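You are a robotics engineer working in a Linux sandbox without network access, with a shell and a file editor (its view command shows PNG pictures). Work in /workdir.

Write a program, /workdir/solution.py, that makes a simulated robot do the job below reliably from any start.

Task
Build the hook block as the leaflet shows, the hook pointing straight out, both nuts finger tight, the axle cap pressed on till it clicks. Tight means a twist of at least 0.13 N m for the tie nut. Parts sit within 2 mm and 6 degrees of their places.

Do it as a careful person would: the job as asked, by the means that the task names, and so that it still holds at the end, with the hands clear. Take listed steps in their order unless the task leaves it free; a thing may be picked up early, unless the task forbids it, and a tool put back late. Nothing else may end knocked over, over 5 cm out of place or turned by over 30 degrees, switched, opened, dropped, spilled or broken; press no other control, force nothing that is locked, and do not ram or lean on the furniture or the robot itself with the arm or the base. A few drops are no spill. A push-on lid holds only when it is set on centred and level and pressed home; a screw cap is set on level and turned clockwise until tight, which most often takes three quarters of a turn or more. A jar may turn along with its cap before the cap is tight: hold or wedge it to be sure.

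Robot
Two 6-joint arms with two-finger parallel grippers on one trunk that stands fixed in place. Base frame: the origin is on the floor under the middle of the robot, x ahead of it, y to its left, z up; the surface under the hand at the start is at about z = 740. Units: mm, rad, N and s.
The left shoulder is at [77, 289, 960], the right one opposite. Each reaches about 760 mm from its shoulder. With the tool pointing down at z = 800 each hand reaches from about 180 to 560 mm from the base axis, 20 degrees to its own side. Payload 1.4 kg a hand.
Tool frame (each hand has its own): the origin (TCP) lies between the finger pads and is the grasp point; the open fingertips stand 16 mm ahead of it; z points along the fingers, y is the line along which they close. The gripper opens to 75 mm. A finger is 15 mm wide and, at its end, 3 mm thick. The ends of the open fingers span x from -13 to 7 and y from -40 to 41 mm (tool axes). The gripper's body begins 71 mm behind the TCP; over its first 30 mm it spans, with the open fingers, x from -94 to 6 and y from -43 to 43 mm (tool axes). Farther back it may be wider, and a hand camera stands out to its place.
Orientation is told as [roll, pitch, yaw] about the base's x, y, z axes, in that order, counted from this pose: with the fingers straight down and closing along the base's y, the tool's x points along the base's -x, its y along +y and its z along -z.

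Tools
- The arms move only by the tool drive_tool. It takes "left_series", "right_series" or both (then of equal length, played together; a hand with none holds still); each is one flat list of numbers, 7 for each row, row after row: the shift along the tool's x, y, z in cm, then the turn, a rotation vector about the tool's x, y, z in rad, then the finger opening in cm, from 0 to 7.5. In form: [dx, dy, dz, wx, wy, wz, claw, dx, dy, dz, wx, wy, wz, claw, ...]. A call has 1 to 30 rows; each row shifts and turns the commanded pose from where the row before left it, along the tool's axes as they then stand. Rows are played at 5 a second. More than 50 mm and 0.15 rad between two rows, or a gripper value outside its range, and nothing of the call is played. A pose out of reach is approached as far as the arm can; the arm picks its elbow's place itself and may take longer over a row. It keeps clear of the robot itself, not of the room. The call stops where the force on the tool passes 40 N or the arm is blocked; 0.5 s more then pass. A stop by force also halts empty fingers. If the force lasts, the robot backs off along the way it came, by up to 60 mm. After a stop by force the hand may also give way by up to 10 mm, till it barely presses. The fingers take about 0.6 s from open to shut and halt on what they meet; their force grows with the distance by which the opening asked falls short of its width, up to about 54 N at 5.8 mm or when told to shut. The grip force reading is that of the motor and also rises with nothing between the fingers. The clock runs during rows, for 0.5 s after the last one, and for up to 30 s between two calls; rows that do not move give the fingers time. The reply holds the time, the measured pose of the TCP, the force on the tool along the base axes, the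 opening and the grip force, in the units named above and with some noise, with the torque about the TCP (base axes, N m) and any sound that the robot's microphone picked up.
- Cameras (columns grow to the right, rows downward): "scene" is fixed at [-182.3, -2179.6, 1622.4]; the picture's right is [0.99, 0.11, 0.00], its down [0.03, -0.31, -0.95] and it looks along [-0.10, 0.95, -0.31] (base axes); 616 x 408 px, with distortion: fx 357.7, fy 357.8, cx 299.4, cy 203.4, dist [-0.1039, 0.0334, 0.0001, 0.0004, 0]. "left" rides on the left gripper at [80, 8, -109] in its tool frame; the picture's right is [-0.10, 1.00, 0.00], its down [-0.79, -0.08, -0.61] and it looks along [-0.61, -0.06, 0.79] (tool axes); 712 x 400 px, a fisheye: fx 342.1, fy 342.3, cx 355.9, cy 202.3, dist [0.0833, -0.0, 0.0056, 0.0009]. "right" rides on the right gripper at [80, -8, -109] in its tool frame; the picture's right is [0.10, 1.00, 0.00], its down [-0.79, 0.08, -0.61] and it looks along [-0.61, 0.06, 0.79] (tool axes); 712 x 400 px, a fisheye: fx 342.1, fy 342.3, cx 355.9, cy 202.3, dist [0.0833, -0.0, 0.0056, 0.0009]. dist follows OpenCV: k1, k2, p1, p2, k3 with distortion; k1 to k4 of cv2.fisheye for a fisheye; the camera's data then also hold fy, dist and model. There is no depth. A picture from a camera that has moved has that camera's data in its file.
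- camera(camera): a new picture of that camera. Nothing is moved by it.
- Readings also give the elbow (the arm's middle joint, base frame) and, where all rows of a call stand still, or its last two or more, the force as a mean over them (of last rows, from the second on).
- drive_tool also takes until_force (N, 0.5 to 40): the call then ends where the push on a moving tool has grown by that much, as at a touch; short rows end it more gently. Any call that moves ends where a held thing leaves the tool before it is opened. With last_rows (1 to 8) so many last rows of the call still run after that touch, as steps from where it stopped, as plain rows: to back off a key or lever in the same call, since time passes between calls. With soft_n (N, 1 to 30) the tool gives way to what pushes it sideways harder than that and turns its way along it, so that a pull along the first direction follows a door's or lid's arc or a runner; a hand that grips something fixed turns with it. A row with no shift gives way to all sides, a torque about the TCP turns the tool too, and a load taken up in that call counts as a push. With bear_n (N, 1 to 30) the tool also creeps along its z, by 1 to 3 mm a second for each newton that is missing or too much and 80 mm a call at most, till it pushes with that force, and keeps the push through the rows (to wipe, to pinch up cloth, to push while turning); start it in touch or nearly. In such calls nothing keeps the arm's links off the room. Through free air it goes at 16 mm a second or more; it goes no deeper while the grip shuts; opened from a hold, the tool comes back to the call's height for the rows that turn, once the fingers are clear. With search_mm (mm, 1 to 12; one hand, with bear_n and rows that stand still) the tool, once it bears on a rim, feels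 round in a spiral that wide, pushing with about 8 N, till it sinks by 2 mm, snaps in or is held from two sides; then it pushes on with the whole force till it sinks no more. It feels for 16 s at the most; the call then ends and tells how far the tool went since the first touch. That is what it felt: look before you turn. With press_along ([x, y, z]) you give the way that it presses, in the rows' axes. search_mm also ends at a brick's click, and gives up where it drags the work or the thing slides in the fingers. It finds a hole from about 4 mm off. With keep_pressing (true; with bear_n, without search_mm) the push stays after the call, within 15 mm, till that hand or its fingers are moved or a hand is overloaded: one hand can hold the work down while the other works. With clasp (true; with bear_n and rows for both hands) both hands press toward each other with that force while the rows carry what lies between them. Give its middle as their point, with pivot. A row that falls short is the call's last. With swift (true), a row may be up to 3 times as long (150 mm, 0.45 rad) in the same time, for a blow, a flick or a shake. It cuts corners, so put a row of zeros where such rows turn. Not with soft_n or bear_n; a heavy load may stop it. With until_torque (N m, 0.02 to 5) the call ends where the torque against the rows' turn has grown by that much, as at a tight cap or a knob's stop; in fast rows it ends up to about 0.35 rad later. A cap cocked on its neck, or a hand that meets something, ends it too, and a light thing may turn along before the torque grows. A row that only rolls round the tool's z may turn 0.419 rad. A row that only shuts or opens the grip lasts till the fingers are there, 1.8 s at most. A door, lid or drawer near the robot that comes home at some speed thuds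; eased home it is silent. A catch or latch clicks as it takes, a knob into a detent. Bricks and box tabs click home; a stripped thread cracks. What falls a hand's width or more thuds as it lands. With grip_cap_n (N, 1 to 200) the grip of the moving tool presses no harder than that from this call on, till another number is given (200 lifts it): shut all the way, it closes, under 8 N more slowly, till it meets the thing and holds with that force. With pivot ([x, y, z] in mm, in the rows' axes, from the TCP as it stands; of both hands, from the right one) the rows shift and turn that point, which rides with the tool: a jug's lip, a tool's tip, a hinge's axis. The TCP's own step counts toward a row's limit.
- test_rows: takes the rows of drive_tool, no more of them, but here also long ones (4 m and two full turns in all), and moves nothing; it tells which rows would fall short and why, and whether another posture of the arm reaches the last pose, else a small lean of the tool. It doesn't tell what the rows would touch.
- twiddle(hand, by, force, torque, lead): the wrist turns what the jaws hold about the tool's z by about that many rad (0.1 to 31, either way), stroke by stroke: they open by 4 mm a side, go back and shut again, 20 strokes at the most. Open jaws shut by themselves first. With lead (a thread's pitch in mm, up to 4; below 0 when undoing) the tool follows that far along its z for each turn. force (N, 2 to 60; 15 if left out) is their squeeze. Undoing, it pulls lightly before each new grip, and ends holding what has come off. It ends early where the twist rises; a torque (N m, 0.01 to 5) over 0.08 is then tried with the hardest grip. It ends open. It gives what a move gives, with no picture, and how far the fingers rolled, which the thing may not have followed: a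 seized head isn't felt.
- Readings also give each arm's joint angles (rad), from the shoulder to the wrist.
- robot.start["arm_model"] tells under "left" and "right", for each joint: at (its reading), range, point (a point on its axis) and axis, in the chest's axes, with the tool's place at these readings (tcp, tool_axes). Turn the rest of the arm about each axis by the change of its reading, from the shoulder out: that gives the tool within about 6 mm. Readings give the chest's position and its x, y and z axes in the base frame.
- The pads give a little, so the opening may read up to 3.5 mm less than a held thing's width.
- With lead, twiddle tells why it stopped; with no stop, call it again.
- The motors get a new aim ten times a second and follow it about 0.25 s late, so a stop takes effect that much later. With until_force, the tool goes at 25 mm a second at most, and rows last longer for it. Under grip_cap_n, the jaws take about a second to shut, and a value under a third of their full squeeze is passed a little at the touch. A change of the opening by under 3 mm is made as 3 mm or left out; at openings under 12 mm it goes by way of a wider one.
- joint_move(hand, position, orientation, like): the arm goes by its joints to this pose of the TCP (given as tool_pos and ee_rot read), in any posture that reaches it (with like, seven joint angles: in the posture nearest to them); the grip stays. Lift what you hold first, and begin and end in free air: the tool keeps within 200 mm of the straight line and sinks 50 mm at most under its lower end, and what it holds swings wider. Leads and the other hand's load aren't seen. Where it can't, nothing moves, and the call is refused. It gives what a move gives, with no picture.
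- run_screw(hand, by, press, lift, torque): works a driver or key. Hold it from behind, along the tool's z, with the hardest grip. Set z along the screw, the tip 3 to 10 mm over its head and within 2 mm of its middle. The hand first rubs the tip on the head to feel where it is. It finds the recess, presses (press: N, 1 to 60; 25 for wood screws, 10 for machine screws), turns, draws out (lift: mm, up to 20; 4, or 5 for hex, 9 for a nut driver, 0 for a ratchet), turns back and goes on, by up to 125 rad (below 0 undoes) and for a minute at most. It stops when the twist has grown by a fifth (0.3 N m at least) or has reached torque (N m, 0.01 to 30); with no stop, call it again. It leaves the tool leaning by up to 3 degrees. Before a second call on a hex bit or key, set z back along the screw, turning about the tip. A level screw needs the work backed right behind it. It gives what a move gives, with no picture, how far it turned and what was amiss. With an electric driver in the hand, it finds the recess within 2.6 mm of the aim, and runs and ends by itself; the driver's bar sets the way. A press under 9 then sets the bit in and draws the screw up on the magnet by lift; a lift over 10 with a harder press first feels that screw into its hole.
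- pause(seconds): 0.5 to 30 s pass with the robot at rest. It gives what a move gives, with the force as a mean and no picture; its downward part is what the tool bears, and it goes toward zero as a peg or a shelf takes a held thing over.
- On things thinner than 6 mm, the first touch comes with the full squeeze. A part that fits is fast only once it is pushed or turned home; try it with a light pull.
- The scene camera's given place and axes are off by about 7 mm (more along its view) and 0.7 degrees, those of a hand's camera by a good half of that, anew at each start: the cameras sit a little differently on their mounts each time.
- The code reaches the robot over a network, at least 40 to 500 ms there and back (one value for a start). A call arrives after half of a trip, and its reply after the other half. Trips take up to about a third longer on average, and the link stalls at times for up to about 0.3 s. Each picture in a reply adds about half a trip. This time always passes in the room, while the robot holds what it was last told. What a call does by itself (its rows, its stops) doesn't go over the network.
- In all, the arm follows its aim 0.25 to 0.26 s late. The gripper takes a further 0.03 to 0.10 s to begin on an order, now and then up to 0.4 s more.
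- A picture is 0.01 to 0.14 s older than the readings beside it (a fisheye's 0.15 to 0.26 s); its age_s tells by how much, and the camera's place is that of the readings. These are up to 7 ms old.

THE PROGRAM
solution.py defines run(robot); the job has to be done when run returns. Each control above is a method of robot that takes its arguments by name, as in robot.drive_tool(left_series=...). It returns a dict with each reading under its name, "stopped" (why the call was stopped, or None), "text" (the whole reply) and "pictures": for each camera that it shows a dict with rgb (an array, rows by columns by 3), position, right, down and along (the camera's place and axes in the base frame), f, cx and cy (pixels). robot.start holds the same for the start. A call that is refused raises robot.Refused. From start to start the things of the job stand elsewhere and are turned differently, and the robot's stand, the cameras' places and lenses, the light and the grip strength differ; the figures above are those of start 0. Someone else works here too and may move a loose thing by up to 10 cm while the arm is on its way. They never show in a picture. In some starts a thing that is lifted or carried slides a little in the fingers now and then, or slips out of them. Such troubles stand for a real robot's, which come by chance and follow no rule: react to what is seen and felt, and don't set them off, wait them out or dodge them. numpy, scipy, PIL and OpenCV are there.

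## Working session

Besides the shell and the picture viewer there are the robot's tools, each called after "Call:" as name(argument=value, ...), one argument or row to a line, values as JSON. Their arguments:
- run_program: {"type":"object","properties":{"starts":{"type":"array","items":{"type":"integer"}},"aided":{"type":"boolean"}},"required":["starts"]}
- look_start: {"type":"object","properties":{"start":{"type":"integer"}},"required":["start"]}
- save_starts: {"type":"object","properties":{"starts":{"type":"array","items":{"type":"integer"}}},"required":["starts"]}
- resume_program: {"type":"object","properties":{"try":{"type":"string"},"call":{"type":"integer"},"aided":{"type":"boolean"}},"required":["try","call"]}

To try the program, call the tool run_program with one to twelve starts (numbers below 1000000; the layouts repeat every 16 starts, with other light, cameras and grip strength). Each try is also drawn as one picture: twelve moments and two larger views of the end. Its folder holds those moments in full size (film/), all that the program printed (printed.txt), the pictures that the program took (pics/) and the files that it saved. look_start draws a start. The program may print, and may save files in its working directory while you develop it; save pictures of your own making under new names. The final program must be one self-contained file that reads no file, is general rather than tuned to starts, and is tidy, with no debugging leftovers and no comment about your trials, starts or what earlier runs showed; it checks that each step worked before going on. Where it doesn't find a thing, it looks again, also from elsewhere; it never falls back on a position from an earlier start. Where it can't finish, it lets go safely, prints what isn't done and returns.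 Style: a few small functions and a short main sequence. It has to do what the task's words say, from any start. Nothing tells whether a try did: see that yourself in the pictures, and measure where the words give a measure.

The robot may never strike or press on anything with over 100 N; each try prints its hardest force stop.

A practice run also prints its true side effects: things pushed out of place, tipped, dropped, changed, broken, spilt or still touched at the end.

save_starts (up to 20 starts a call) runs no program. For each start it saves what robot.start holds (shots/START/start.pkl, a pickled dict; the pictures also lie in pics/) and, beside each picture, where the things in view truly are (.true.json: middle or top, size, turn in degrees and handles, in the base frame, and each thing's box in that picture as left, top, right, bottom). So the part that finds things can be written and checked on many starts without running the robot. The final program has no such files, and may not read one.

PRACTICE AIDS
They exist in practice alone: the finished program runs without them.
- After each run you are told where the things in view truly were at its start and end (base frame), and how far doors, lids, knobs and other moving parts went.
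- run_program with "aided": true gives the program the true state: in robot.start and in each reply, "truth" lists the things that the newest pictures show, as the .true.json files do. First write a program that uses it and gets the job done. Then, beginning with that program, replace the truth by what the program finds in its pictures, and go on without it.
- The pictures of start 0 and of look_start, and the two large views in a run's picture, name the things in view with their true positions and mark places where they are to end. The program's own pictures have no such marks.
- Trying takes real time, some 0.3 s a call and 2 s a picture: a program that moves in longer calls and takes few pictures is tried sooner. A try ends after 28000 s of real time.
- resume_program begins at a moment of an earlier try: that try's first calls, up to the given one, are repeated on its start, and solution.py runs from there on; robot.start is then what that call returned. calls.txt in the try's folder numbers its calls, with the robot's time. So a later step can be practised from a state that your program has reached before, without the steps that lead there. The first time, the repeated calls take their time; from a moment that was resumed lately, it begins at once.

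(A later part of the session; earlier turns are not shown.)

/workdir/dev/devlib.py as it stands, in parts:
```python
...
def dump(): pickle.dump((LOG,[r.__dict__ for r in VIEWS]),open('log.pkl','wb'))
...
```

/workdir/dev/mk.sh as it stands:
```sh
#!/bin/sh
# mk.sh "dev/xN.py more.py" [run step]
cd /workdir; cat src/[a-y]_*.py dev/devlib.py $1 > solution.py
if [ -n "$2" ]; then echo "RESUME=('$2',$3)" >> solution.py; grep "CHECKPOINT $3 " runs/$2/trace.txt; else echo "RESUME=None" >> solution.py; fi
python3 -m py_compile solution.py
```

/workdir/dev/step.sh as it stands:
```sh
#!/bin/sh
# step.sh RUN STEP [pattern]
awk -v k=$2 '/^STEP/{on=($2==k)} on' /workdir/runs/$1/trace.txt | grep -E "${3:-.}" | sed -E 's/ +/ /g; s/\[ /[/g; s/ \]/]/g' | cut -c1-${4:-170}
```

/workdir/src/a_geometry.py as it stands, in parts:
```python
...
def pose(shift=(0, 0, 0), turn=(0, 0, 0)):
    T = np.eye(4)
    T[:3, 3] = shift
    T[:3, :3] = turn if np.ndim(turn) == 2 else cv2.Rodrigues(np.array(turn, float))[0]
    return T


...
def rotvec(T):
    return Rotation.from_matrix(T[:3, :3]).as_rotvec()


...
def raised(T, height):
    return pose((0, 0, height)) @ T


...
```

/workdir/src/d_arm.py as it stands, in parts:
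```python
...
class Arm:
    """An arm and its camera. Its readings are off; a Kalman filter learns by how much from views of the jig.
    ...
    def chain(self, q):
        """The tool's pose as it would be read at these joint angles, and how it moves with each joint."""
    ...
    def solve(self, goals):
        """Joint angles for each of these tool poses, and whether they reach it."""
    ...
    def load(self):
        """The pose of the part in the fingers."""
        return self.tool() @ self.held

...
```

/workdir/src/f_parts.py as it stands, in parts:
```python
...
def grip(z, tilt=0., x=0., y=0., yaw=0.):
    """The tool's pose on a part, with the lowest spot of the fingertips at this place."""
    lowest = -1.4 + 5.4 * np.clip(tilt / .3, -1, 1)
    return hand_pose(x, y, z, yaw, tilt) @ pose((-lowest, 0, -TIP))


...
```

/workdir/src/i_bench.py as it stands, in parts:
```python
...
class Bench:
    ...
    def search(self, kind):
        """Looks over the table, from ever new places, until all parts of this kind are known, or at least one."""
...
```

View /workdir/runs/036_start33/film.png

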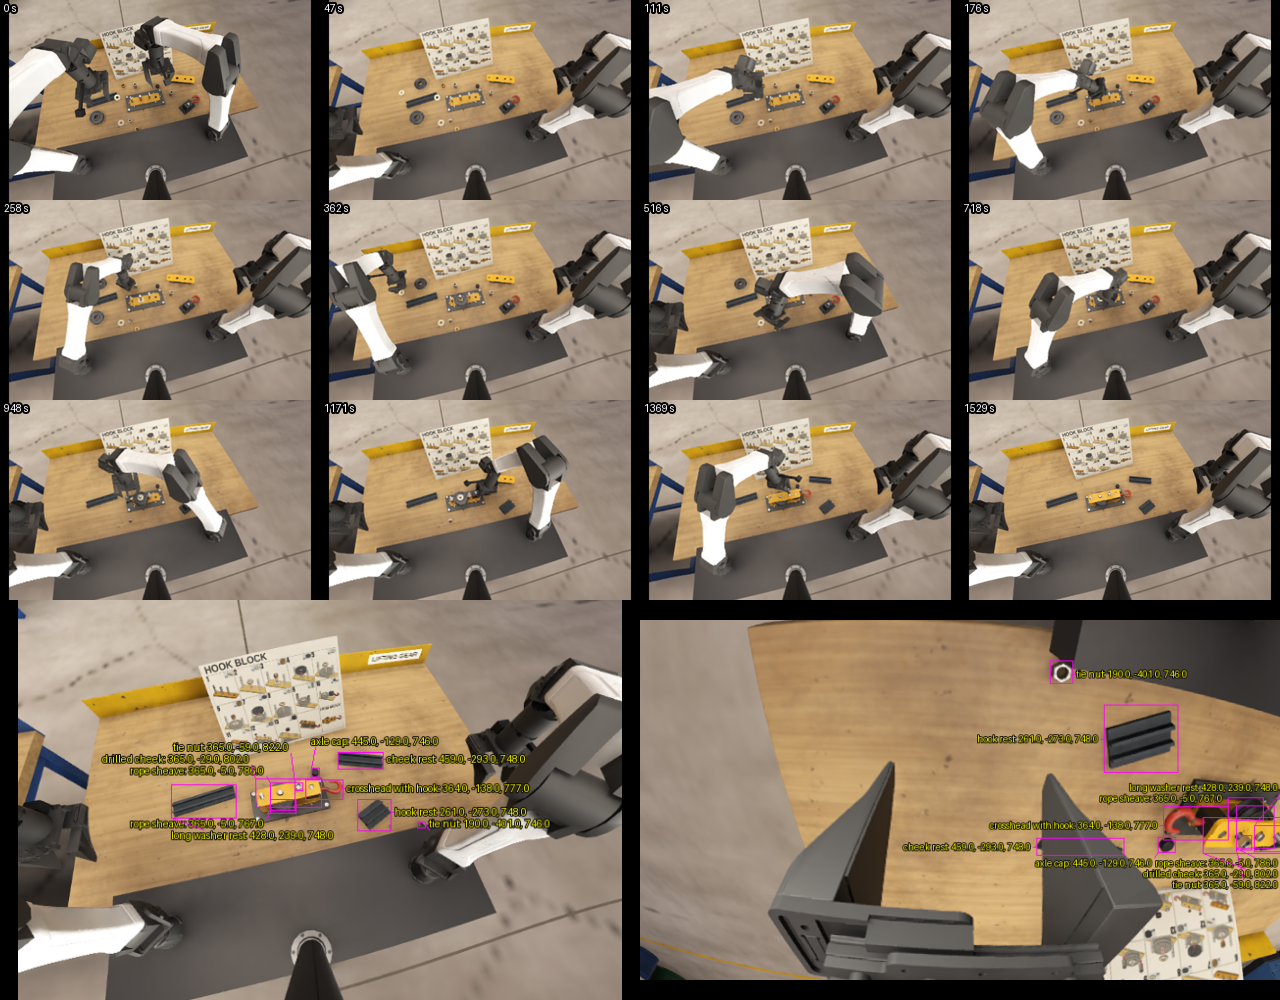

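```bash
cd /workdir && sh dev/step.sh 036_start33 9 "." 170 | head -70
```

```text
STEP 9 crosshead ['364316', '364316']
 plan right 7.2 at [-108. -237. 9.] tilts 0.25 0.25 goal [0. -69. 8.] seats
 locate #568 [-110.1 -236.5 7.3] true-est [4.6 0.9 1.3] tilt 0/2
 locate #571 [-109.5 -238. 7.2] true-est [4.1 2. 0.9] tilt 0/2
 jaws0 #577 tip [-107.9 -244. 34.8] load [-111.5 -234.7 16.1] F [4.2, -1.1, 0.5] w 31.9 
 shift[0 0 30] #579 tip [-106.9 -246.9 60.9] load [-107.8 -240.8 33.5] F [0.5, 0.1, -7.6] w 31.9 
 took #578 0.36 off [-0.2 0.3 0.1 2. 1. 0.2] w 31.9 true-est [3.7 -2.5 27.] tilt 2/2
 watch #581 jig 0.65 [1.9 0.6 -0.5] at [-3.6 -70.1 36.6] lean [1.5 -1.] moved [1 2 -2 2 -2 0] true-est [-0.4 0.6 3.1] tilt 2/2
 watch #586 jig 0.66 [-0.1 0.2 -0.7] at [-0.7 -68.9 18.7] lean [-0.4 0.3] moved [1 2 -2 2 -1 0] true-est [-0.1 0.7 3.1] tilt 1/1
 watch #591 jig 0.67 [0.2 -0.4 0.1] at [0.4 -69. 18.4] lean [-0.3 0.] moved [1 2 -2 2 -1 0] true-est [-0.2 -0. 3.6] tilt 1/0
 stir0.7 #592 tip [0.1 -76.8 41.] load [0.1 -68.8 13.6] F [0.1, 0.5, -4.3] w 31.9 
 shift[0 0 -4] #593 tip [0.7 -77.5 38.] load [0.7 -69.5 10.6] F [-0.3, 0.4, -4.0] w 31.9 
 watch #594 jig 0.64 [-0.2 0.3 -0.1] at [0.4 -69.2 10.5] lean [-0.1 0.2] moved [1 2 -1 2 -1 0] true-est [-0.3 1.2 3.3] tilt 1/0
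 shift[0. 0. -2.] #595 tip [-0.1 -76.7 35.4] load [-0.2 -68.9 8.1] F [-1.3, -0.5, -5.2] w 31.9 
 jaws46.0 #596 tip [1.2 -72.1 38.1] load [1.1 -63.6 11.] F [-0.4, -0.3, -0.9] w 45.8 
 shift[0. 0. 65.3] #597 tip [2. -71.2 103.9] load [2.1 -62.4 76.9] F [0.1, -0.2, -1.2] w 45.8 
 inspect NONE
 notice 6 [('crosshead', 5.0, -70.0, 7.0, 0.38)]
 plan right 7.2 at [5. -70. 7.] tilts 0.62 0.25 goal [0. -69. 8.] seats
 locate #617 [0.9 -71.1 9.6] true-est [1.1 0.4 6.8] tilt 24/21
 locate #619 [0.9 -70. 12.1] true-est [1.2 -0.7 4.6] tilt 24/22
 jaws0 #625 tip [0.1 -85.4 35.2] load [0.6 -67.3 13.3] F [0.2, 0.2, 0.3] w 31.9 
 shift[0 0 30] #627 tip [-1.8 -91.9 56.4] load [0.2 -77.4 33.3] F [2.0, 1.2, -7.2] w 31.9 
 took #626 0.42 off [-0.3 1.1 -0.5 1.3 1.4 -0.6] w 31.9 true-est [-3.6 -6.6 25.7] tilt 21/23
 watch #629 jig 0.71 [1.3 -1.1 -0.8] at [2.1 -69.1 40.8] lean [-1.4 -1.1] moved [-1 0 0 0 1 0] true-est [-0.3 1.6 4.] tilt 2/2
 watch #634 jig 0.63 [-0.8 0.6 -0.2] at [-0.5 -69.8 19.6] lean [-0.3 0.3] moved [-2 0 0 0 1 0] true-est [-0.6 2.6 4.2] tilt 3/0
 watch #639 jig 0.64 [-0.1 0.1 -0.1] at [-1.4 -68.8 18.2] lean [0.7 -0.4] moved [-1 1 0 0 1 0] true-est [-0.5 2. 4.1] tilt 3/1
 watch #644 jig 0.60 [0.7 -0.2 0.5] at [0.4 -69.3 20.3] lean [-0.5 0.3] moved [-1 0 0 0 1 0] true-est [-0.1 1.1 3.5] tilt 2/1
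 stir0.7 #645 tip [-0.6 -75.2 39.] load [1. -69.7 12.5] F [0.2, -0.9, -5.5] w 31.9 
 shift[0 0 -4] #646 tip [-1. -75. 37.4] load [0.5 -69.3 10.9] F [-2.2, -0.7, 0.8] w 31.9 
 watch #647 jig 0.62 [-0.1 -0.2 0.2] at [0.1 -69.2 11.1] lean [-0.1 -0.2] moved [-1 0 0 0 1 0] true-est [-0.3 1.3 4.1] tilt 2/0
 shift[0. 0. -2.6] #648 tip [-1.9 -74.6 37.2] load [-0.6 -68.5 10.7] F [0.7, -3.7, 5.7] w 31.9 
 jaws46.0 #649 tip [0.8 -71.5 37.3] load [2.4 -65. 11.] F [-1.5, -1.4, 0.0] w 45.8 
 shift[0. 0. 66.2] #650 tip [2. -71.3 103.2] load [3.6 -64.7 76.9] F [0.1, 0.8, -1.2] w 45.8 
 inspect NONE
 notice 6 [('crosshead', 12.0, -68.0, 9.0, 0.41)]
 plan right 7.2 at [12. -68. 9.] tilts 0.63 0.25 goal [0. -69. 8.] seats
 locate #670 [5. -68.5 10.4] true-est [1.2 0.7 6.1] tilt 24/21
 locate #672 [3.5 -67.4 16.9] true-est [1.4 0. 0.9] tilt 24/23
 jaws0 #678 tip [2.9 -82.8 39.5] load [5.4 -66.7 17.7] F [-1.5, 0.1, -0.5] w 31.9 
 shift[0 0 30] #680 tip [-0.5 -89.1 59.4] load [0.1 -74.7 36.2] F [1.1, 1.4, -7.9] w 31.9 
 took #679 0.54 off [-0.4 0.5 -0.8 0.4 0.3 -0.6] w 31.9 true-est [-3.8 -8. 21.1] tilt 21/23
 watch #682 jig 0.69 [0.9 -0.7 -0.5] at [0.6 -70.4 42.4] lean [-0.9 -1.5] moved [0 1 0 0 0 0] true-est [0.7 0.2 0.7] tilt 1/2
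 watch #687 jig 0.62 [-0.6 0.4 -0.4] at [-0.3 -68.1 18.9] lean [-0.6 -0.3] moved [-1 1 0 0 0 0] true-est [0.1 0.2 1.3] tilt 1/1
 watch #690 jig 0.69 [-0.3 0.5 0.1] at [-0.3 -68.5 19.2] lean [-0.1 -0.1] moved [-1 1 0 0 1 0] true-est [0.1 0.6 1.9] tilt 2/0
 stir0.7 #691 tip [0.7 -74.1 39.8] load [0.7 -68.8 13.1] F [-0.7, -0.4, -4.7] w 31.9 
 shift[0 0 -4] #692 tip [0.3 -73.3 36.] load [0.3 -68. 9.4] F [-0.5, 0.1, -5.7] w 31.9 
 watch #693 jig 0.71 [0.5 -0.5 0.] at [0.5 -68.4 9.6] lean [0.7 -0.5] moved [-1 1 0 1 0 0] true-est [0.1 -0.4 1.7] tilt 2/1
 shift[0. 0. -1.1] #694 tip [0.7 -73.8 35.3] load [0.3 -68.3 8.8] F [-1.6, -1.0, -1.9] w 31.9 
 jaws46.0 #695 tip [2.4 -69.5 37.6] load [2.3 -63.3 11.2] F [2.3, 1.1, -1.6] w 45.8 
 shift[0. 0. 65.9] #696 tip [2. -69.7 104.] load [1.8 -63.3 77.7] F [0.8, -0.4, -1.4] w 45.8 
 inspect #698 0.66 [-0.1 -0.1 0.3] lean [-0.5 -0.1] yaw 0.2 true-est [0.8 0. 0.5] tilt 0/0
CHECKPOINT 10 call 698
```

```bash
cd /workdir && sh dev/step.sh 036_start33 0 "." 170 | head -50; echo; sh dev/step.sh 036_start39 0 "watch|stir|took|locate|inspect" 170 | head -50
```

```text
STEP 0 washer ['326040', '326040']
 plan left 9.2 at [57. 169. 11.] tilts 0.42 0.60 goal [0. 24. 32.] seats
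 locate #41 [55.4 167.8 10.5] true-est [0.3 0.7 1.4] tilt 38/39
 locate #43 [55.1 166.8 10.4] true-est [0.7 1.7 1.4] tilt 38/39
 press3 #49 tip [54.3 163.1 11.4] load [48.3 166.1 25.9] F [-1.1, 0.1, 3.4] w 51.9 
 jaws0 #50 tip [54.3 162.6 11.] load [48.3 165.6 25.5] F [-0.4, 0.7, 0.4] w 35.9 
 shift[0 0 30] #52 tip [54.3 161.6 39.2] load [55.1 164.6 39.5] F [0.2, 0.5, -2.7] w 35.9 
 took #51 0.58 off [0.8 -1.2 -0.5 -1. -0.1 -0.6] w 35.9 true-est [-0.4 0.9 29.5] tilt 36/38
 watch #54 jig 0.75 [0.4 1.5 0.6] at [-0.7 26.6 95.4] lean [0.9 0.8] moved [1 -1 -1 0 0 0] true-est [0.7 1.4 1.1] tilt 2/1
 watch #59 jig 0.68 [-1.1 -1. 0.3] at [0.7 23. 77.7] lean [0.3 -0.] moved [1 -1 -1 0 0 0] true-est [0.3 1. 0.8] tilt 1/0
 watch #64 jig 0.74 [0.6 0.4 0.] at [0.2 24.4 77.9] lean [-0.2 0.2] moved [1 -1 -1 0 0 0] true-est [-0.2 1.6 0.6] tilt 0/0
 stir0.7 #65 tip [2.7 20.8 74.3] load [2.3 23.6 73.1] F [1.3, 0.4, 4.9] w 35.9 
 shift[0 0 -4] #66 tip [2.1 20.2 74.] load [1.7 23. 72.8] F [-3.0, 3.3, 9.6] w 35.9 
 watch #67 jig 0.73 [0.7 0.4 0.6] at [2.8 23.2 73.5] lean [-0.1 0.9] moved [1 -1 -1 0 0 0] true-est [0.2 1.7 1.] tilt 1/1
 stir1.3 #68 tip [3.9 19. 74.3] load [3.6 21.8 73.] F [-2.5, 3.4, 12.2] w 35.9 
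 shift[0 0 -2] #69 tip [3.9 19.1 74.2] load [3.6 21.9 72.9] F [-0.7, 2.7, 14.7] w 35.9 
 watch #70 jig 0.70 [-0.2 0.2 0.6] at [3.5 22. 73.6] lean [0.4 0.5] moved [1 0 -1 0 0 0] true-est [0.5 1. 0.9] tilt 1/1
 shift[0. 0. 30.9] #71 tip [2.7 22.7 96.6] load [2.3 25.6 95.5] F [0.4, -0.2, -1.5] w 35.9 
 watch #73 jig 0.78 [-0.1 0.8 -0.7] at [0.9 24.2 94.1] lean [-0.4 -0.4] moved [1 0 -1 0 0 0] true-est [0.1 0.8 0.4] tilt 1/1
 watch #78 jig 0.73 [-0.4 -0.9 -0.2] at [-1. 25. 78.4] lean [0.2 -0.4] moved [1 0 -1 0 0 0] true-est [0. 1. 0.1] tilt 1/0
 watch #83 jig 0.74 [0.7 0.8 0.1] at [0.6 25.3 77.2] lean [-0.1 -0.3] moved [1 0 -1 0 0 0] true-est [0.4 1.7 0.3] tilt 1/0
 stir0.7 #84 tip [3. 21.2 74.6] load [2.6 24.1 73.4] F [-3.1, 2.1, 4.4] w 35.9 
 shift[0 0 -4] #85 tip [2.7 20.8 73.9] load [2.4 23.7 72.7] F [1.5, 2.1, 10.2] w 35.9 
 watch #86 jig 0.75 [-0. -0.2 0.8] at [2.5 23.4 73.7] lean [0.3 0.3] moved [1 1 -1 0 0 0] true-est [0.5 1.6 0.8] tilt 1/0
 stir1.3 #87 tip [3.5 19. 74.8] load [3.2 21.9 73.6] F [-4.0, 5.0, 10.3] w 35.9 
 shift[0 0 -2] #88 tip [3.5 19.1 74.3] load [3.1 22. 73.2] F [-3.7, 5.3, 14.6] w 35.9 
 watch #89 jig 0.71 [0.1 -0.1 0.3] at [3.1 21.8 73.5] lean [0.9 0.8] moved [2 0 -1 0 0 0] true-est [-0.1 1.2 1.] tilt 1/1
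 shift[0. 0. 31.] #90 tip [2.1 21.8 97.] load [1.7 24.6 95.9] F [-1.3, 0.0, -1.1] w 35.9 
 watch #92 jig 0.78 [-0.3 0.4 -0.5] at [-0.6 23.4 94.9] lean [-0.8 -0.6] moved [1 1 -1 0 0 0] true-est [0.7 0.6 0.6] tilt 1/1
 watch #96 jig 0.72 [-0.6 -0.9 -0.1] at [-0.8 21.8 77.1] lean [0.2 0.1] moved [2 1 -1 0 0 0] true-est [-0.2 1.2 0.4] tilt 0/0
 watch #101 jig 0.71 [1. 1.1 -0.2] at [1.8 22.3 77.6] lean [-0. 0.1] moved [2 1 -1 0 0 0] true-est [0.2 1.7 -0.1] tilt 0/0
 watch #106 jig 0.70 [-0.8 -0.8 -0.] at [-0.1 22.6 77.9] lean [-0.4 0.2] moved [1 1 -1 0 0 0] true-est [0.1 0.4 0.6] tilt 0/0
 stir0.7 #107 tip [-0.6 19.3 71.3] load [-0.9 22.1 70.2] F [0.6, 0.1, 0.3] w 35.9 
 shift[0 0 -4] #108 tip [-0.6 19.1 68.8] load [-0.9 22. 67.6] F [0.3, 0.2, 1.1] w 35.9 
 watch #109 jig 0.70 [0.5 0.3 -0.2] at [-0.2 22.3 67.4] lean [-0.5 -0.4] moved [1 1 -1 0 0 0] true-est [0.2 1.7 0.1] tilt 0/1
 shift[0. 0. -35.4] #110 tip [-0.3 18.9 31.3] load [-0.5 21.8 30.2] F [-0.1, 0.7, 1.1] w 35.9 
 jaws52.0 #111 tip [-0.2 18.9 31.4] load [-0.4 21.8 30.3] F [-0.3, -0.1, -0.1] w 51.7 
 shift[0. 0. 74.3] #112 tip [-0.4 18.5 104.3] load [-0.6 21.4 103.2] F [1.3, 0.1, -1.8] w 51.7 
 inspect #114 0.69 [-0. -0.2 -0.1] lean [1.1 -1.3] yaw -0.0 true-est [0. 0. -0.5] tilt 0/0
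CHECKPOINT 1 call 114

 locate #40 [131.1 337.7 2.6] 
 locate #42 [131.7 337.5 2.5] 
 took #48 0.53 off [-0.1 -1.1 0. -3.6 -0.3 0.7] w 35.9 
 watch #51 jig 0.63 [-0.1 -0. 0.4] at [1.9 23.8 99.3] lean [-0.7 0.8] moved [0 -1 0 0 0 0] true-est [-0.9 3.2 3.2] tilt 0/1
 watch #56 jig 0.72 [0.5 0.9 0.1] at [1.9 24.4 77.2] lean [0.4 0.3] moved [0 -1 0 0 0 0] true-est [-0.9 3.6 2.3] tilt 1/0
 watch #61 jig 0.67 [-0.2 -0.2 -0.] at [-1.7 25.5 75.6] lean [-0.3 -0.4] moved [0 -1 0 0 0 0] true-est [-0.3 3.5 2.9] tilt 2/1
 watch #66 jig 0.69 [-0. -0.1 0.2] at [0. 23.7 78.3] lean [0.3 0.2] moved [0 -1 0 0 0 0] true-est [-1. 3.3 3.2] tilt 1/0
 stir0.7 #67 tip [0.5 23.4 72.4] load [0.3 23.4 71.6] F [2.8, -1.2, 4.1] w 35.9 
 watch #69 jig 0.72 [0.7 0.5 0.5] at [1.3 23.6 71.3] lean [-0.1 0.4] moved [0 -1 0 0 0 0] true-est [-0.3 4.4 3.2] tilt 1/0
 stir1.3 #70 tip [2.2 23.2 72.2] load [1.8 23.2 71.3] F [-3.7, 3.9, 8.7] w 35.9 
 watch #72 jig 0.69 [-0.2 -0.2 0.4] at [1.7 23.2 71.4] lean [-0.2 0.7] moved [0 -1 0 0 0 0] true-est [-0.7 3.8 3.1] tilt 1/1
 watch #75 jig 0.65 [-0.6 -0.2 -0.6] at [-1.1 26.8 94.1] lean [0.3 0.3] moved [0 -1 0 0 0 0] true-est [-1. 3.2 2.4] tilt 1/0
 watch #80 jig 0.71 [0.4 0.5 -0.2] at [0.8 25.9 77.1] lean [-0.2 -0.3] moved [0 -1 0 0 0 0] true-est [-0.8 3.1 2.4] tilt 1/0
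 watch #85 jig 0.68 [0.1 -0. 0.1] at [-0.9 24.5 77.8] lean [-0.2 0.2] moved [0 -1 0 0 0 0] true-est [-1.1 3.5 2.7] tilt 1/0
 watch #90 jig 0.69 [0.1 0.2 0.1] at [-0.6 24.9 78.5] lean [0. 0.1] moved [0 -1 0 0 0 0] true-est [-0.4 3.1 3.] tilt 1/0
 stir0.7 #91 tip [-0.6 25.9 72.2] load [-0.9 25.9 71.4] F [4.0, -2.7, 5.3] w 35.8 
 watch #93 jig 0.67 [0.2 -0.3 0.6] at [-0.6 25.3 71.5] lean [-0. 0.4] moved [0 -1 0 0 0 0] true-est [-0.4 3.7 3.] tilt 1/0
 stir1.3 #94 tip [0.2 24.3 72.3] load [-0.2 24.2 71.5] F [-3.5, 2.4, 7.3] w 35.8 
 watch #96 jig 0.68 [-0.2 -0.1 0.3] at [0. 24.7 71.4] lean [-0.5 0.7] moved [0 -1 0 0 0 0] true-est [-1. 3.3 3.1] tilt 0/1
 watch #99 jig 0.62 [0.1 1.1 -0.5] at [0.8 24. 95.3] lean [0.4 0.2] moved [1 -2 0 0 0 0] true-est [-0.8 3. 2.2] tilt 1/0
 watch #104 jig 0.70 [-0.3 -0.7 0.2] at [0.2 22.6 78.1] lean [-0.4 -0.] moved [0 -2 0 0 0 0] true-est [-0.2 3.4 2.4] tilt 1/0
 stir0.7 #105 tip [1.4 21.9 71.9] load [1.1 21.9 71.1] F [0.6, -0.4, 1.1] w 35.8 
 watch #107 jig 0.69 [-0.3 -0.4 -0.3] at [0.7 20.9 67.] lean [-0.5 0.3] moved [0 -2 0 0 0 0] true-est [-0.6 3. 2.5] tilt 1/1
 inspect #112 0.80 [-0. -0. -0.4] lean [-0.6 -0.2] yaw -0.0 true-est [0. 0. -0.5] tilt 0/0
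```

```bash
cd /workdir && cat dev/show.py; cat dev/hdr.py; sh dev/step.sh 036_start36 9 "plan|locate|TROUBLE|press|jaws|took|EVENT|notice|watch" 170 | head -70
```

```text
# show.py 'run,run' 'filter on t,n' [slice] [crop]
exec(open('/workdir/dev/hdr.py').read())
W=[]
for r in sys.argv[1].split(','):
    W+=[(r,v) for v in getviews(r,lambda d:eval(sys.argv[2],dict(t=d['tag'],n=d['n'],d=d,s=int(r.split('start')[1]))))]
if len(sys.argv)>3: W=eval('W['+sys.argv[3]+']')
c=int(sys.argv[4]) if len(sys.argv)>4 else 66; ims=[]
for r,v in W:
    it=getattr(v,'item',None)
    ims.append(draw(v,[(it[1],KINDS[it[0]].outline,(255,0,255))][:1 if len(sys.argv)<6 else 1],crop=c,k=396/2/c) if it and c else draw(v,[],crop=(156,0,556,400),k=.99))
sheet(ims,'tmp/a.png',4,labels=[f'{r[-2:]} {v.n} {v.tag}' for r,v in W])
import sys,pickle,glob,time; sys.path.insert(0,'/workdir/dev')
for f in sorted(glob.glob('/workdir/src/[a-y]_*.py')): exec(compile(open(f).read(),f,'exec'))
from util import load,pics,sheet,camR
from base import ori
np.set_printoptions(linewidth=200,suppress=True,precision=2)
DEG=np.array([57.3,57.3,57.3,1,1,1])
def draw(view,items,crop=None,k=3,gamma=.8):
    """items: list of (T,outline or shape,colour)"""
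    im=(255*(view.rgb.clip(0,255)/255)**gamma).astype('u1'); pts=[]
    for T,o,col in items:
        if callable(o): o=o(carry(inv(T),view.T[:3,3]))
        pts.append((view.project(carry(T,o[:,:3])),col))
    if crop is None: x0,y0,x1,y1=0,0,712,400
    elif np.isscalar(crop):
        m=(pts[0][0].min(0)+pts[0][0].max(0))/2; x0=int(np.clip(m[0]-crop,0,712-2*crop));y0=int(np.clip(m[1]-crop,0,400-2*crop));x1=x0+2*crop;y1=y0+2*crop
    else: x0,y0,x1,y1=crop
    im=cv2.resize(im[y0:y1,x0:x1],None,fx=k,fy=k,interpolation=cv2.INTER_CUBIC)
    for uv,col in pts:
        for u,v in uv:
            if abs(u)<2000 and abs(v)<2000: cv2.circle(im,(int(((u-x0+.5)*k-.5)*16),int(((v-y0+.5)*k-.5)*16)),14,col,-1,cv2.LINE_AA,4)
    return im
def getlog(run):
    LOG,VS=pickle.load(open(f'/workdir/runs/{run}/log.pkl','rb')); out=[]
    hue_of={s:np.median([wood_colour(dict(rgb=cv2.imdecode(d['picture']['rgb'],1))) for d in [d for d in VS if d['side']==s][:9]] or [np.ones(3)],axis=0) for s in('left','right')}
    for d in VS:
        p=dict(d['picture']); p['rgb']=cv2.imdecode(p['rgb'],1)
        class A: mount=d['mount']; hue=hue_of[d['side']]
        v=Arm.view(A,p,d['T']@inv(d['mount']),d['width']); v.__dict__.update({k:d[k] for k in d if k not in('picture','T')}); v.picture=p; out.append(v)
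    return LOG,out
def getviews(run,filt):
    LOG,VS=pickle.load(open(f'/workdir/runs/{run}/log.pkl','rb'))
    hue_of={s:np.median([wood_colour(dict(rgb=cv2.imdecode(d['picture']['rgb'],1))) for d in [d for d in VS if d['side']==s][:9]] or [np.ones(3)],axis=0) for s in('left','right')}
    for d in VS:
        if not filt(d): continue
        p=dict(d['picture']); p['rgb']=cv2.imdecode(p['rgb'],1)
        class A: mount=d['mount']; hue=hue_of[d['side']]
        v=Arm.view(A,p,d['T']@inv(d['mount']),d['width']); v.__dict__.update({k:d[k] for k in d if k not in('picture','T')}); yield v
 plan right 24.5 at [-140. -170. 18.] tilts 0.10 0.15 goal [120. -32. 18.] RELAY
 locate #374 [-141. -170.9 18.7] true-est [0.9 0.9 0.1] tilt 90/89
 locate #377 [-141.2 -170.8 18.8] true-est [1.1 0.9 -0.2] tilt 90/89
 jaws0 #383 tip [-115.2 -176.4 26.4] load [-113.1 -174.8 5.7] F [-1.5, 0.6, -0.3] w 43.7 
 took #384 0.53 off [-0.2 -0.2 -0.4 0.2 -0.1 -0.3] w 43.7 true-est [3.2 -2.4 24.1] tilt 90/89
 press3 #388 tip [119.3 -58.2 26.8] load [120.6 -31.6 18.9] F [-0.7, -1.0, 0.8] w 43.7 
 jaws58.0 #389 tip [125.8 -55.3 28.7] load [127.4 -28.6 21.2] F [-4.4, -1.1, 0.9] w 57.8 
 plan right 14.5 at [120. -32. 18.] tilts 0.78 0.83 goal [-73. 180. 1.] RELAY
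 locate #392 [118.9 -30.9 19.1] true-est [1.1 -1.1 0.4] tilt 90/91
 locate #394 [119.4 -32.3 19.7] true-est [0.6 0.4 0.3] tilt 90/92
 jaws0 #400 tip [119.1 -65. 27.7] load [118. -40.8 41.2] F [-3.4, 0.0, 1.3] w 44.0 
 took #401 0.40 off [0.2 -0.3 0. -2.2 -0.1 1.1] w 44.0 true-est [2.1 -2.1 1.3] tilt 95/92
 press3 #406 tip [-81.9 177.9 33.5] load [-74.2 185. 2.] F [-4.0, -4.5, 1.4] w 44.0 
 jaws58.0 #407 tip [-76.4 183.8 40.] load [-67.8 191.9 8.9] F [0.5, 0.7, -0.3] w 57.8 
 plan right 4.0 at [-73. 180. 1.] tilts 0.45 0.20 goal [0. -69. 8.] seats
 locate #410 [-73.1 180. 1.5] true-est [-0.2 11.2 1.3] tilt 20/14
 locate #413 [-73.1 180. 1.5] true-est [-0.2 11.2 1.3] tilt 20/14
 jaws46.0 #419 tip [-87.6 196.6 30.] load [-91.8 198.8 -2.9] F [-1.4, 2.3, 5.4] w 46.4 
EVENT #420 None stopped in row 3 (right hand): the held thing left the tool; the comma
TROUBLE the fingers missed the crosshead
 plan right 7.7 at [-73. 180. 1.] tilts 0.25 0.00 goal [0. -69. 8.] seats
 locate #423 [-73.1 180. 1.5] true-est [3.8 34.2 2.3] tilt 90/14
 locate #425 [-73.1 180. 1.5] true-est [3.8 34.2 2.3] tilt 90/14
 jaws46.0 #431 tip [-96.2 179.6 33.2] load [-107.6 179.6 2.] F [0.0, -0.3, 14.6] w 45.6 
TROUBLE the fingers missed the crosshead
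 plan right 11.2 at [-73. 180. 1.] tilts 0.65 0.40 goal [0. -69. 8.] seats
 locate #435 [-73.1 180. 1.5] true-est [3.8 34.2 2.3] tilt 90/14
 locate #437 [-73.1 180. 1.5] true-est [3.8 34.2 2.3] tilt 90/14
 jaws46.0 #443 tip [-88.4 181.6 35.9] load [-85.8 181.8 2.8] F [-4.2, -2.0, 15.1] w 45.6 
TROUBLE the fingers missed the crosshead
 plan left 10.9 at [-73. 180. 1.] tilts 0.00 0.00 goal [-117. 106. 1.] RELAY
 locate #448 [-73.1 180. 1.5] true-est [6.8 36.2 2.3] tilt 90/14
 notice 1 []
TROUBLE the crosshead is no longer in its place
 notice 6 [('crosshead', -73.0, 192.0, 18.0, 0.68)]
 plan left 18.1 at [-73. 192. 18.] tilts 0.77 0.83 goal [-123. -226. 1.] RELAY
 locate #466 [-71.4 190.2 19.2] true-est [0.4 1.2 0.5] tilt 90/91
 locate #469 [-70.5 191.8 18.7] true-est [-0.4 -0.1 0.5] tilt 90/90
 jaws0 #474 tip [-71.1 224.7 24.8] load [-69.6 200.1 30.5] F [-0.5, 0.3, 1.2] w 43.7 
 took #475 0.53 off [-0.4 0.1 -0. 0.3 0.3 0.] w 43.7 true-est [0.6 6.7 16.5] tilt 87/90
 press3 #480 tip [-119.4 -221.1 34.5] load [-117. -231.7 3.] F [-0.7, 1.0, -1.1] w 43.7 
 jaws58.0 #481 tip [-114.8 -229.5 41.6] load [-111.6 -241.3 10.7] F [-0.1, -1.0, -0.6] w 57.8 
 plan right 4.9 at [-123. -226. 1.] tilts 0.25 0.00 goal [0. -69. 8.] seats
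 locate #486 [-119.4 -232.5 3.9] true-est [1. 1.4 -2.1] tilt 14/15
 locate #488 [-119.5 -232.7 3.4] true-est [1.2 1.7 -1.8] tilt 14/14
 jaws0 #494 tip [-110.9 -220.5 25.5] load [-124.6 -241.2 3.3] F [0.1, -0.1, 1.4] w 31.9 
 took #495 0.57 off [0.3 -0.3 -0.1 -1.3 0. -1.1] w 31.9 true-est [6.2 4.9 22.] tilt 13/14
 watch #499 jig 0.70 [0. 0.2 -1.] at [-5.5 -76.5 34.1] lean [1.6 2.2] moved [0 0 1 0 0 0] true-est [1. 0.4 -0.7] tilt 2/3
 watch #504 jig 0.63 [-0. -0.1 -0.4] at [-1.2 -68.3 18.5] lean [-0. -0.3] moved [0 0 0 0 0 0] true-est [0.8 0.4 -0.3] tilt 1/0
 watch #509 jig 0.64 [0.4 -0.7 0.1] at [-0.5 -69.7 20.] lean [-0. 0.] moved [0 0 0 0 0 0] true-est [0.5 -0.3 -0.] tilt 0/0
 watch #514 jig 0.65 [-0.3 0.1 -0.4] at [-0.8 -69. 17.9] lean [-0.1 -0.] moved [0 0 0 0 0 0] true-est [0.6 0. 0.1] tilt 0/0
 watch #517 jig 0.61 [0.4 -0.2 0.2] at [-0.1 -68.7 9.9] lean [-0.1 -0.1] moved [0 0 0 -1 0 0] true-est [0.9 -0.3 0.2] tilt 0/0
 jaws46.0 #519 tip [1.1 -75. 34.9] load [1.3 -66.9 9.7] F [2.9, 1.0, -1.5] w 45.9 
```

```bash
cd /workdir && sh dev/step.sh 036_start38 2 "plan|locate|TROUBLE|press|jaws|took|EVENT|notice|watch" 170 | head -40;  sh dev/step.sh 036_start38 8 ; cat runs/036_start38/printed.txt; ls runs/036_start38 runs/036_start38/film | head -60
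```

```text
 plan left 5.8 at [-33. 331. 0.] tilts 0.00 0.00 goal [0. 24. 67.] seats
 locate #115 [-33.8 331.9 0.6] true-est [0.8 0.1 -0.6] tilt 0/1
 locate #117 [-34. 331. 1.1] true-est [1. 1.1 -1.] tilt 0/1
 jaws0 #122 tip [-10.9 338.9 10.1] load [-12.5 343.6 10.7] F [0.0, 0.7, 0.9] w 31.5 
 took #123 0.73 off [-0.3 0.1 0. -0.3 -0.7 -0.5] w 30.9 true-est [3.2 -0.1 23.5] tilt 2/1
EVENT #125 None stopped in row 14 (left hand): the held thing left the tool; the comma
TROUBLE the arm was stopped on its way
 notice 6 [('sheave', -149.0, 268.0, 0.0, 0.45)]
 notice 6 [('sheave', -148.0, 268.0, -0.0, 0.6)]
 plan left 6.5 at [-148. 268. -0.] tilts 0.20 0.20 goal [0. 24. 67.] seats
 locate #160 [-149.7 268.8 0.7] true-est [1.8 -0.7 -0.7] tilt 0/0
 locate #162 [-149.7 269. 1.3] true-est [1.8 -1. -1.3] tilt 0/0
 jaws41.5 #168 tip [-139. 310.5 26.6] load [-157.8 293.9 16.2] F [3.4, -1.7, 21.5] w 42.0 
TROUBLE the fingers missed the sheave
 notice 6 [('sheave', -150.0, 269.0, 1.0, 0.6), ('sheave', -87.0, 320.0, 0.0, 0.34)]
 plan left 6.5 at [-87. 320. 0.] tilts 0.00 0.00 goal [0. 24. 67.] seats
 locate #184 [-88.5 321. 2.7] true-est [1.5 1. 5.3] tilt 168/0
 locate #186 [-88.7 320.1 3.1] true-est [1.7 1.9 4.9] tilt 168/0
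 jaws0 #192 tip [-67.7 306.8 12.4] load [-44.3 296. 3.7] F [0.2, 0.5, 0.6] w 32.5 
 took #193 0.26 off [0.1 0.6 -0. 1. 0.2 0.4] w 31.6 true-est [2.6 0.8 28.9] tilt 163/1
 watch #197 jig 0.86 [-0.1 -0. -0.7] at [-2.6 25.9 95.8] lean [-9.1 -12.9] moved [-2 17 0 3 1 -3] SLID true-est [-0.2 -0.1 0.6] tilt 164/16
TROUBLE the sheave lies badly in the fingers
 press3 #202 tip [-15.5 251.4 18.2] load [-39.3 259.2 9.1] F [2.3, -0.4, 2.3] w 31.6 
 jaws41.5 #203 tip [-15. 251.8 18.3] load [-38.8 259.6 9.2] F [-0.6, -0.2, 0.0] w 41.7 
 plan left 6.1 at [-40. 260. 0.] tilts 0.00 0.00 goal [0. 24. 67.] seats
 locate #206 [-37.2 256.2 0.7] true-est [1.2 -0.1 -0.7] tilt 180/0
 locate #209 [-36.7 256.4 0.7] true-est [0.7 -0.4 -0.7] tilt 180/1
 jaws0 #215 tip [-59.4 267.5 9.2] load [-80.3 281.2 0.1] F [-2.2, 1.2, 2.6] w 31.5 
 took #216 0.71 off [-0.5 0. -0. -0.3 -0.3 -0.3] w 30.8 true-est [-1.5 2.6 24.3] tilt 176/1
 watch #219 jig 0.75 [-0.2 0.1 -0.6] at [-0.5 25.1 95.2] lean [3.3 0.4] moved [-2 3 1 1 0 1] true-est [0.1 -0.2 -0.2] tilt 176/3
 watch #224 jig 0.79 [0.1 0.2 0.] at [1.1 23.9 77.8] lean [0.2 -0.1] moved [-2 3 1 1 0 1] true-est [-0.1 0.2 -0.8] tilt 180/0
 watch #229 jig 0.80 [0.5 0.3 -0.1] at [0.8 24.7 77.4] lean [-0. -0.] moved [-2 4 1 1 0 1] true-est [0.2 0.3 -0.4] tilt 180/0
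 watch #231 jig 0.77 [0.5 0.3 -0.1] at [0.5 24. 77.4] lean [-0. 0.] moved [-2 4 1 1 0 1] true-est [0.5 -0. -0.4] tilt 180/0
 watch #234 jig 0.82 [-0.2 -0.1 -0.3] at [-0.8 24.8 66.8] lean [0.1 -0.] moved [-2 4 1 1 0 1] true-est [0.8 0.2 -0.8] tilt 180/0
 jaws41.5 #236 tip [-17.7 38.7 77.5] load [1.3 21.6 69.] F [-0.9, 2.6, -0.6] w 41.7 
 press4 #244 tip [1.9 23.8 42.9] load [-1. 22.3 58.6] F [-1.7, -0.7, 3.5] w 44.0 
 press10.0 #245 tip [0.9 22.6 40.2] load [-1.9 21.2 55.9] F [0.1, 0.0, 11.4] w 44.0 
 press20 #246 tip [0.5 22.4 38.4] load [-2.3 21. 54.1] F [-2.7, -2.3, 21.2] w 44.0 
 press4 #254 tip [-0.9 26.4 39.6] load [0.7 23.6 55.3] F [-1.8, -2.6, 5.7] w 44.0 
 press13.0 #255 tip [-0.5 25.4 36.6] load [1. 22.7 52.3] F [-1.6, -1.1, 14.6] w 44.0 
STEP 8 spacer ['329816', '329816']
 plan right 5.4 at [-101. -22. -0.] tilts 0.00 0.00 goal [0. 78. 16.] seats
 notice 1 []
TROUBLE the spacer is no longer in its place
 shift[0 0 30] #439 tip [-100.9 -21.8 107.1] load [-101.1 -22.3 86.2] F [-0.5, -0.2, -1.0] w 75.0 
 notice 6 []
 notice 6 []
 notice 6 []
 notice 6 []
 notice 6 []
 notice 6 []
TROUBLE no spacer was found
Traceback (most recent call last):
 File "solution.py", line 1623, in run
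 build(b,seat); save(b,k+1)
 ~~~~~^^^^^^^^
 File "solution.py", line 1500, in build
 part = fill(bench, seat)
 File "solution.py", line 1489, in fill
 bench.search(seat.kind)
 ~~~~~~~~~~~~^^^^^^^^^^^
 File "solution.py", line 1147, in search
 raise Trouble(f'no {kind.name} was found')
<run_path>.Trouble: no spacer was found
 jaws75.0 #515 tip [-26.2 480.7 133.1] load [-24.9 479.3 133.1] F [1.7, -0.1, 0.3] w 74.6 
 shift[0 0 30] #516 tip [-26.2 480.7 162.1] load [-24.9 479.3 162.1] F [-0.2, 0.6, -2.1] w 74.6 
cpu 121.04279415 ['365096', '328156']
FAILED Trouble('no spacer was found')
runs/036_start38:
bench_0.pkl
bench_1.pkl
bench_2.pkl
bench_3.pkl
bench_4.pkl
bench_5.pkl
bench_6.pkl
bench_7.pkl
bench_8.pkl
calls.txt
film
film.png
log.pkl
pics
printed.txt
solution.py
trace.txt

runs/036_start38/film:
00_0s.png
01_39s.png
02_81s.png
03_131s.png
04_183s.png
05_263s.png
06_373s.png
07_518s.png
08_714s.png
09_842s.png
10_986s.png
11_1146s.png
```

```bash
cd /workdir && cat > dev/x8.py <<'E'
def run(robot):
    import re
    out=[]
    for side in('right','left'):
        a=Arm(robot,side)
        first=True
        for y in ((50,-400) if side=='right' else (50,)):
          for op in (33,75):
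            for yaw in np.arange(-6,6)*np.pi/6:
              for tilt in (-.65,-.5,-.25,0,.3,.6,.92):
                if op==75 and tilt not in(-.5,0,.6): continue
                T=grip(0,tilt,320,y,yaw); P=[raised(T,100),T]+[pose((-6*k,0,0))@T for k in range(1,28)]
                q,ok=a.solve(np.array(P))
                if not ok[:22].all(): continue
                at=a.reading; rows=[]
                mid=a.chain((a.q+q[0])/2)[0]
                for g in [mid]+[inv(a.base)@p for p in P]:
                    d=inv(at)@g; rows+=[*(d[:3,3]/10),*rotvec(d),op/10]; at=g
                try: r=robot.test_rows(**{side+'_series':[float(v) for v in rows]})
                except robot.Refused as e: print('refused',e); continue
                if first: print(r['text']); print(list(r)); first=False
                out.append((side,y,op,yaw,tilt,T,q,r['text']))
    pickle.dump(out,open('guard.pkl','wb')); print(len(out))
E
sh dev/mk.sh dev/x8.py
```

```text
(no output)
```

Call:
run_program(
  starts=[33],
  aided=true,
)

```text
start 33: the program ran to its end; ended at 19 s after 161 calls; force stops 0; side effects: none; picture: runs/037_start33/film.png
truly, at the start (base frame, mm): sheave washer middle [255.0, 136.0, 741.0], turned -10.0 degrees; sheave bush middle [194.0, 50.0, 748.0], turned -8.0 degrees; rope sheave middle [553.0, 241.0, 748.0], turned 135.0 degrees; sheave washer middle [518.0, 375.0, 741.0], turned 115.0 degrees; sheave bush middle [499.0, 91.0, 748.0], turned -110.0 degrees; rope sheave middle [318.0, 276.0, 748.0], turned -62.0 degrees; sheave washer middle [420.0, 139.0, 753.0], turned 96.0 degrees; spacer tube middle [363.0, -197.0, 761.0], turned -89.0 degrees; spacer tube middle [471.0, 13.0, 761.0], turned 60.0 degrees; crosshead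 with hook middle [273.0, -302.0, 777.0], turned -66.0 degrees; drilled cheek middle [459.0, -293.0, 760.0], turned -109.0 degrees; tie nut middle [190.0, -401.0, 746.0], turned 155.0 degrees; tie nut middle [254.0, 82.0, 746.0], turned 3.0 degrees; axle cap middle [445.0, -129.0, 746.0], turned -114.0 degrees; studded cheek middle [365.0, -29.0, 786.0], turned -90.0 degrees; hook rest middle [261.0, -273.0, 748.0], turned -66.0 degrees
truly, at the end (base frame, mm): sheave washer middle [255.0, 136.0, 741.0], turned -10.0 degrees; sheave bush middle [194.0, 50.0, 748.0], turned -8.0 degrees; rope sheave middle [553.0, 241.0, 748.0], turned 135.0 degrees; sheave washer middle [518.0, 375.0, 741.0], turned 115.0 degrees; sheave bush middle [499.0, 91.0, 748.0], turned -110.0 degrees; rope sheave middle [318.0, 276.0, 748.0], turned -62.0 degrees; sheave washer middle [420.0, 139.0, 753.0], turned 96.0 degrees; spacer tube middle [363.0, -197.0, 761.0], turned -89.0 degrees; spacer tube middle [471.0, 13.0, 761.0], turned 60.0 degrees; crosshead with hook middle [273.0, -302.0, 777.0], turned -66.0 degrees; drilled cheek middle [459.0, -293.0, 760.0], turned -109.0 degrees; tie nut middle [190.0, -401.0, 746.0], turned 155.0 degrees; tie nut middle [254.0, 82.0, 746.0], turned 3.0 degrees; axle cap middle [445.0, -129.0, 746.0], turned -114.0 degrees; studded cheek middle [365.0, -29.0, 786.0], turned -90.0 degrees; hook rest middle [261.0, -273.0, 748.0], turned -66.0 degrees
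right hand would fall short: row 24, 25, 26, 27, 28, 29, 30 (row 24: the arm would meet the robot's body; short by 8.0 mm and 0.0 rad; no clear posture reaches the last pose from here)
['stopped', 'text', 'right hand would fall short', 'truth', 'pictures']
left hand would fall short: row 2, 3, 4, 5, 6, 7, 8, 9, 10, 11, 12, 13, 14, 15, 16, 17, 18, 19, 20, 21, 22, 23, 24, 25, 26, 27, 28, 29, 30 (row 2: the arm would meet the other arm; short by 103.0 mm and 1.309 rad; no clear posture reaches the last pose from here)
['stopped', 'text', 'left hand would fall short', 'truth', 'pictures']
161
```

```bash
cd /workdir && cat > dev/t_guard.py <<'E'
exec(open('/workdir/dev/hdr.py').read())
import re
D=pickle.load(open('/workdir/runs/%s/guard.pkl'%sys.argv[1],'rb'))
tab={}
for side,y,op,yaw,tilt,T,q,text in D:
    m=re.search(r'\(row (\d+): (.*?);(.*?);',text) or re.search(r'\(row (\d+): (.*?)[;)]()',text)
    if not m: s='ok'
    else:
        row=int(m[1]); s=('%d'%(320-6*(row-3)) if 'body' in m[2] else '(%d %s)'%(row,m[2][-8:]))
    tab.setdefault((side,y,op,round(np.degrees(yaw))),[]).append('%.2f:%s'%(tilt,s))
for k,v in tab.items(): print(k,'  '.join(v))
E
python3 dev/t_guard.py 037_start33
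```

```text
('right', 50, 33, -60) -0.65:194
('right', 50, 33, -30) -0.65:164  -0.50:176  -0.25:182  0.00:194  0.30:(2 ther arm)  0.60:(2 ther arm)
('right', 50, 33, 0) 0.00:(2 ther arm)  0.30:(2 ther arm)  0.60:(2 ther arm)  0.92:(2 ther arm)
('right', 50, 33, 30) 0.00:(2 ther arm)  0.30:(2 ther arm)  0.60:(2 ther arm)  0.92:278
('right', 50, 33, 60) 0.00:(2 ther arm)  0.30:(2 ther arm)  0.60:236  0.92:242
('right', 50, 33, 90) 0.00:(2 ther arm)  0.30:(2 ther arm)  0.60:224  0.92:224
('right', 50, 33, 120) -0.25:(2 ther arm)  0.00:(2 ther arm)  0.30:(2 ther arm)  0.60:230  0.92:212
('right', 50, 33, 150) -0.65:(1 ther arm)  -0.50:(1 ther arm)  -0.25:(2 ther arm)  0.00:(2 ther arm)  0.30:(2 ther arm)  0.60:224
('right', 50, 75, -30) -0.50:176  0.00:194  0.60:(2 ther arm)
('right', 50, 75, 0) 0.00:(2 ther arm)  0.60:(2 ther arm)
('right', 50, 75, 30) 0.00:(2 ther arm)  0.60:(2 ther arm)
('right', 50, 75, 60) 0.00:(2 ther arm)  0.60:236
('right', 50, 75, 90) 0.00:(2 ther arm)  0.60:224
('right', 50, 75, 120) 0.00:(2 ther arm)  0.60:230
('right', 50, 75, 150) -0.50:(1 ther arm)  0.00:(2 ther arm)  0.60:224
('right', -400, 33, -150) -0.65:272  -0.50:272
('right', -400, 33, -120) -0.65:248  -0.50:248  -0.25:248  0.00:248  0.30:248
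('right', -400, 33, -90) -0.65:218  -0.50:218  -0.25:224  0.00:224  0.30:224  0.60:224  0.92:224
('right', -400, 33, -60) -0.50:182  -0.25:206  0.00:212  0.30:242
('right', -400, 33, -30) -0.50:ok  -0.25:170  0.00:188  0.30:284
('right', -400, 33, 0) -0.50:ok  -0.25:158  0.00:176  0.30:296
('right', -400, 33, 30) -0.65:164  -0.50:176  -0.25:182  0.00:194  0.30:212  0.60:230
('right', -400, 33, 60) -0.65:194  -0.50:200  -0.25:212  0.00:218  0.30:224
('right', -400, 33, 90) -0.65:224  -0.50:218  -0.25:224  0.00:224
('right', -400, 75, -150) -0.50:272
('right', -400, 75, -120) -0.50:248  0.00:248
('right', -400, 75, -90) -0.50:218  0.00:224  0.60:224
('right', -400, 75, -60) -0.50:182  0.00:212
('right', -400, 75, -30) -0.50:ok  0.00:188
('right', -400, 75, 0) -0.50:ok  0.00:176
('right', -400, 75, 30) -0.50:176  0.00:194  0.60:230
('right', -400, 75, 60) -0.50:200  0.00:218
('right', -400, 75, 90) -0.50:218  0.00:224
('left', 50, 33, -150) -0.65:(2 ther arm)
('left', 50, 33, -120) -0.65:(1 ther arm)  -0.50:(2 ther arm)  -0.25:(2 ther arm)  0.00:(2 ther arm)  0.30:248  0.60:230  0.92:212
('left', 50, 33, -90) -0.25:(2 ther arm)  0.00:(2 ther arm)  0.30:224  0.60:224  0.92:224
('left', 50, 33, -60) -0.25:(2 ther arm)  0.00:(2 ther arm)  0.30:224  0.60:236
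('left', 50, 33, -30) -0.25:(2 ther arm)  0.00:(2 ther arm)  0.30:278  0.60:296  0.92:278
('left', 50, 33, 0) -0.25:158  0.00:164  0.30:(2 ther arm)  0.60:320  0.92:326
('left', 50, 33, 30) -0.65:164  -0.50:176  -0.25:182  0.00:194  0.30:(2 ther arm)  0.60:(2 ther arm)
('left', 50, 33, 60) -0.65:194  -0.50:200  -0.25:206
('left', 50, 75, -120) -0.50:(2 ther arm)  0.00:(2 ther arm)  0.60:230
('left', 50, 75, -90) 0.00:(2 ther arm)  0.60:224
('left', 50, 75, -60) 0.00:(2 ther arm)  0.60:236
('left', 50, 75, -30) 0.00:(2 ther arm)  0.60:296
('left', 50, 75, 0) 0.00:164  0.60:320
('left', 50, 75, 30) -0.50:176  0.00:194  0.60:(2 ther arm)
('left', 50, 75, 60) -0.50:200
```

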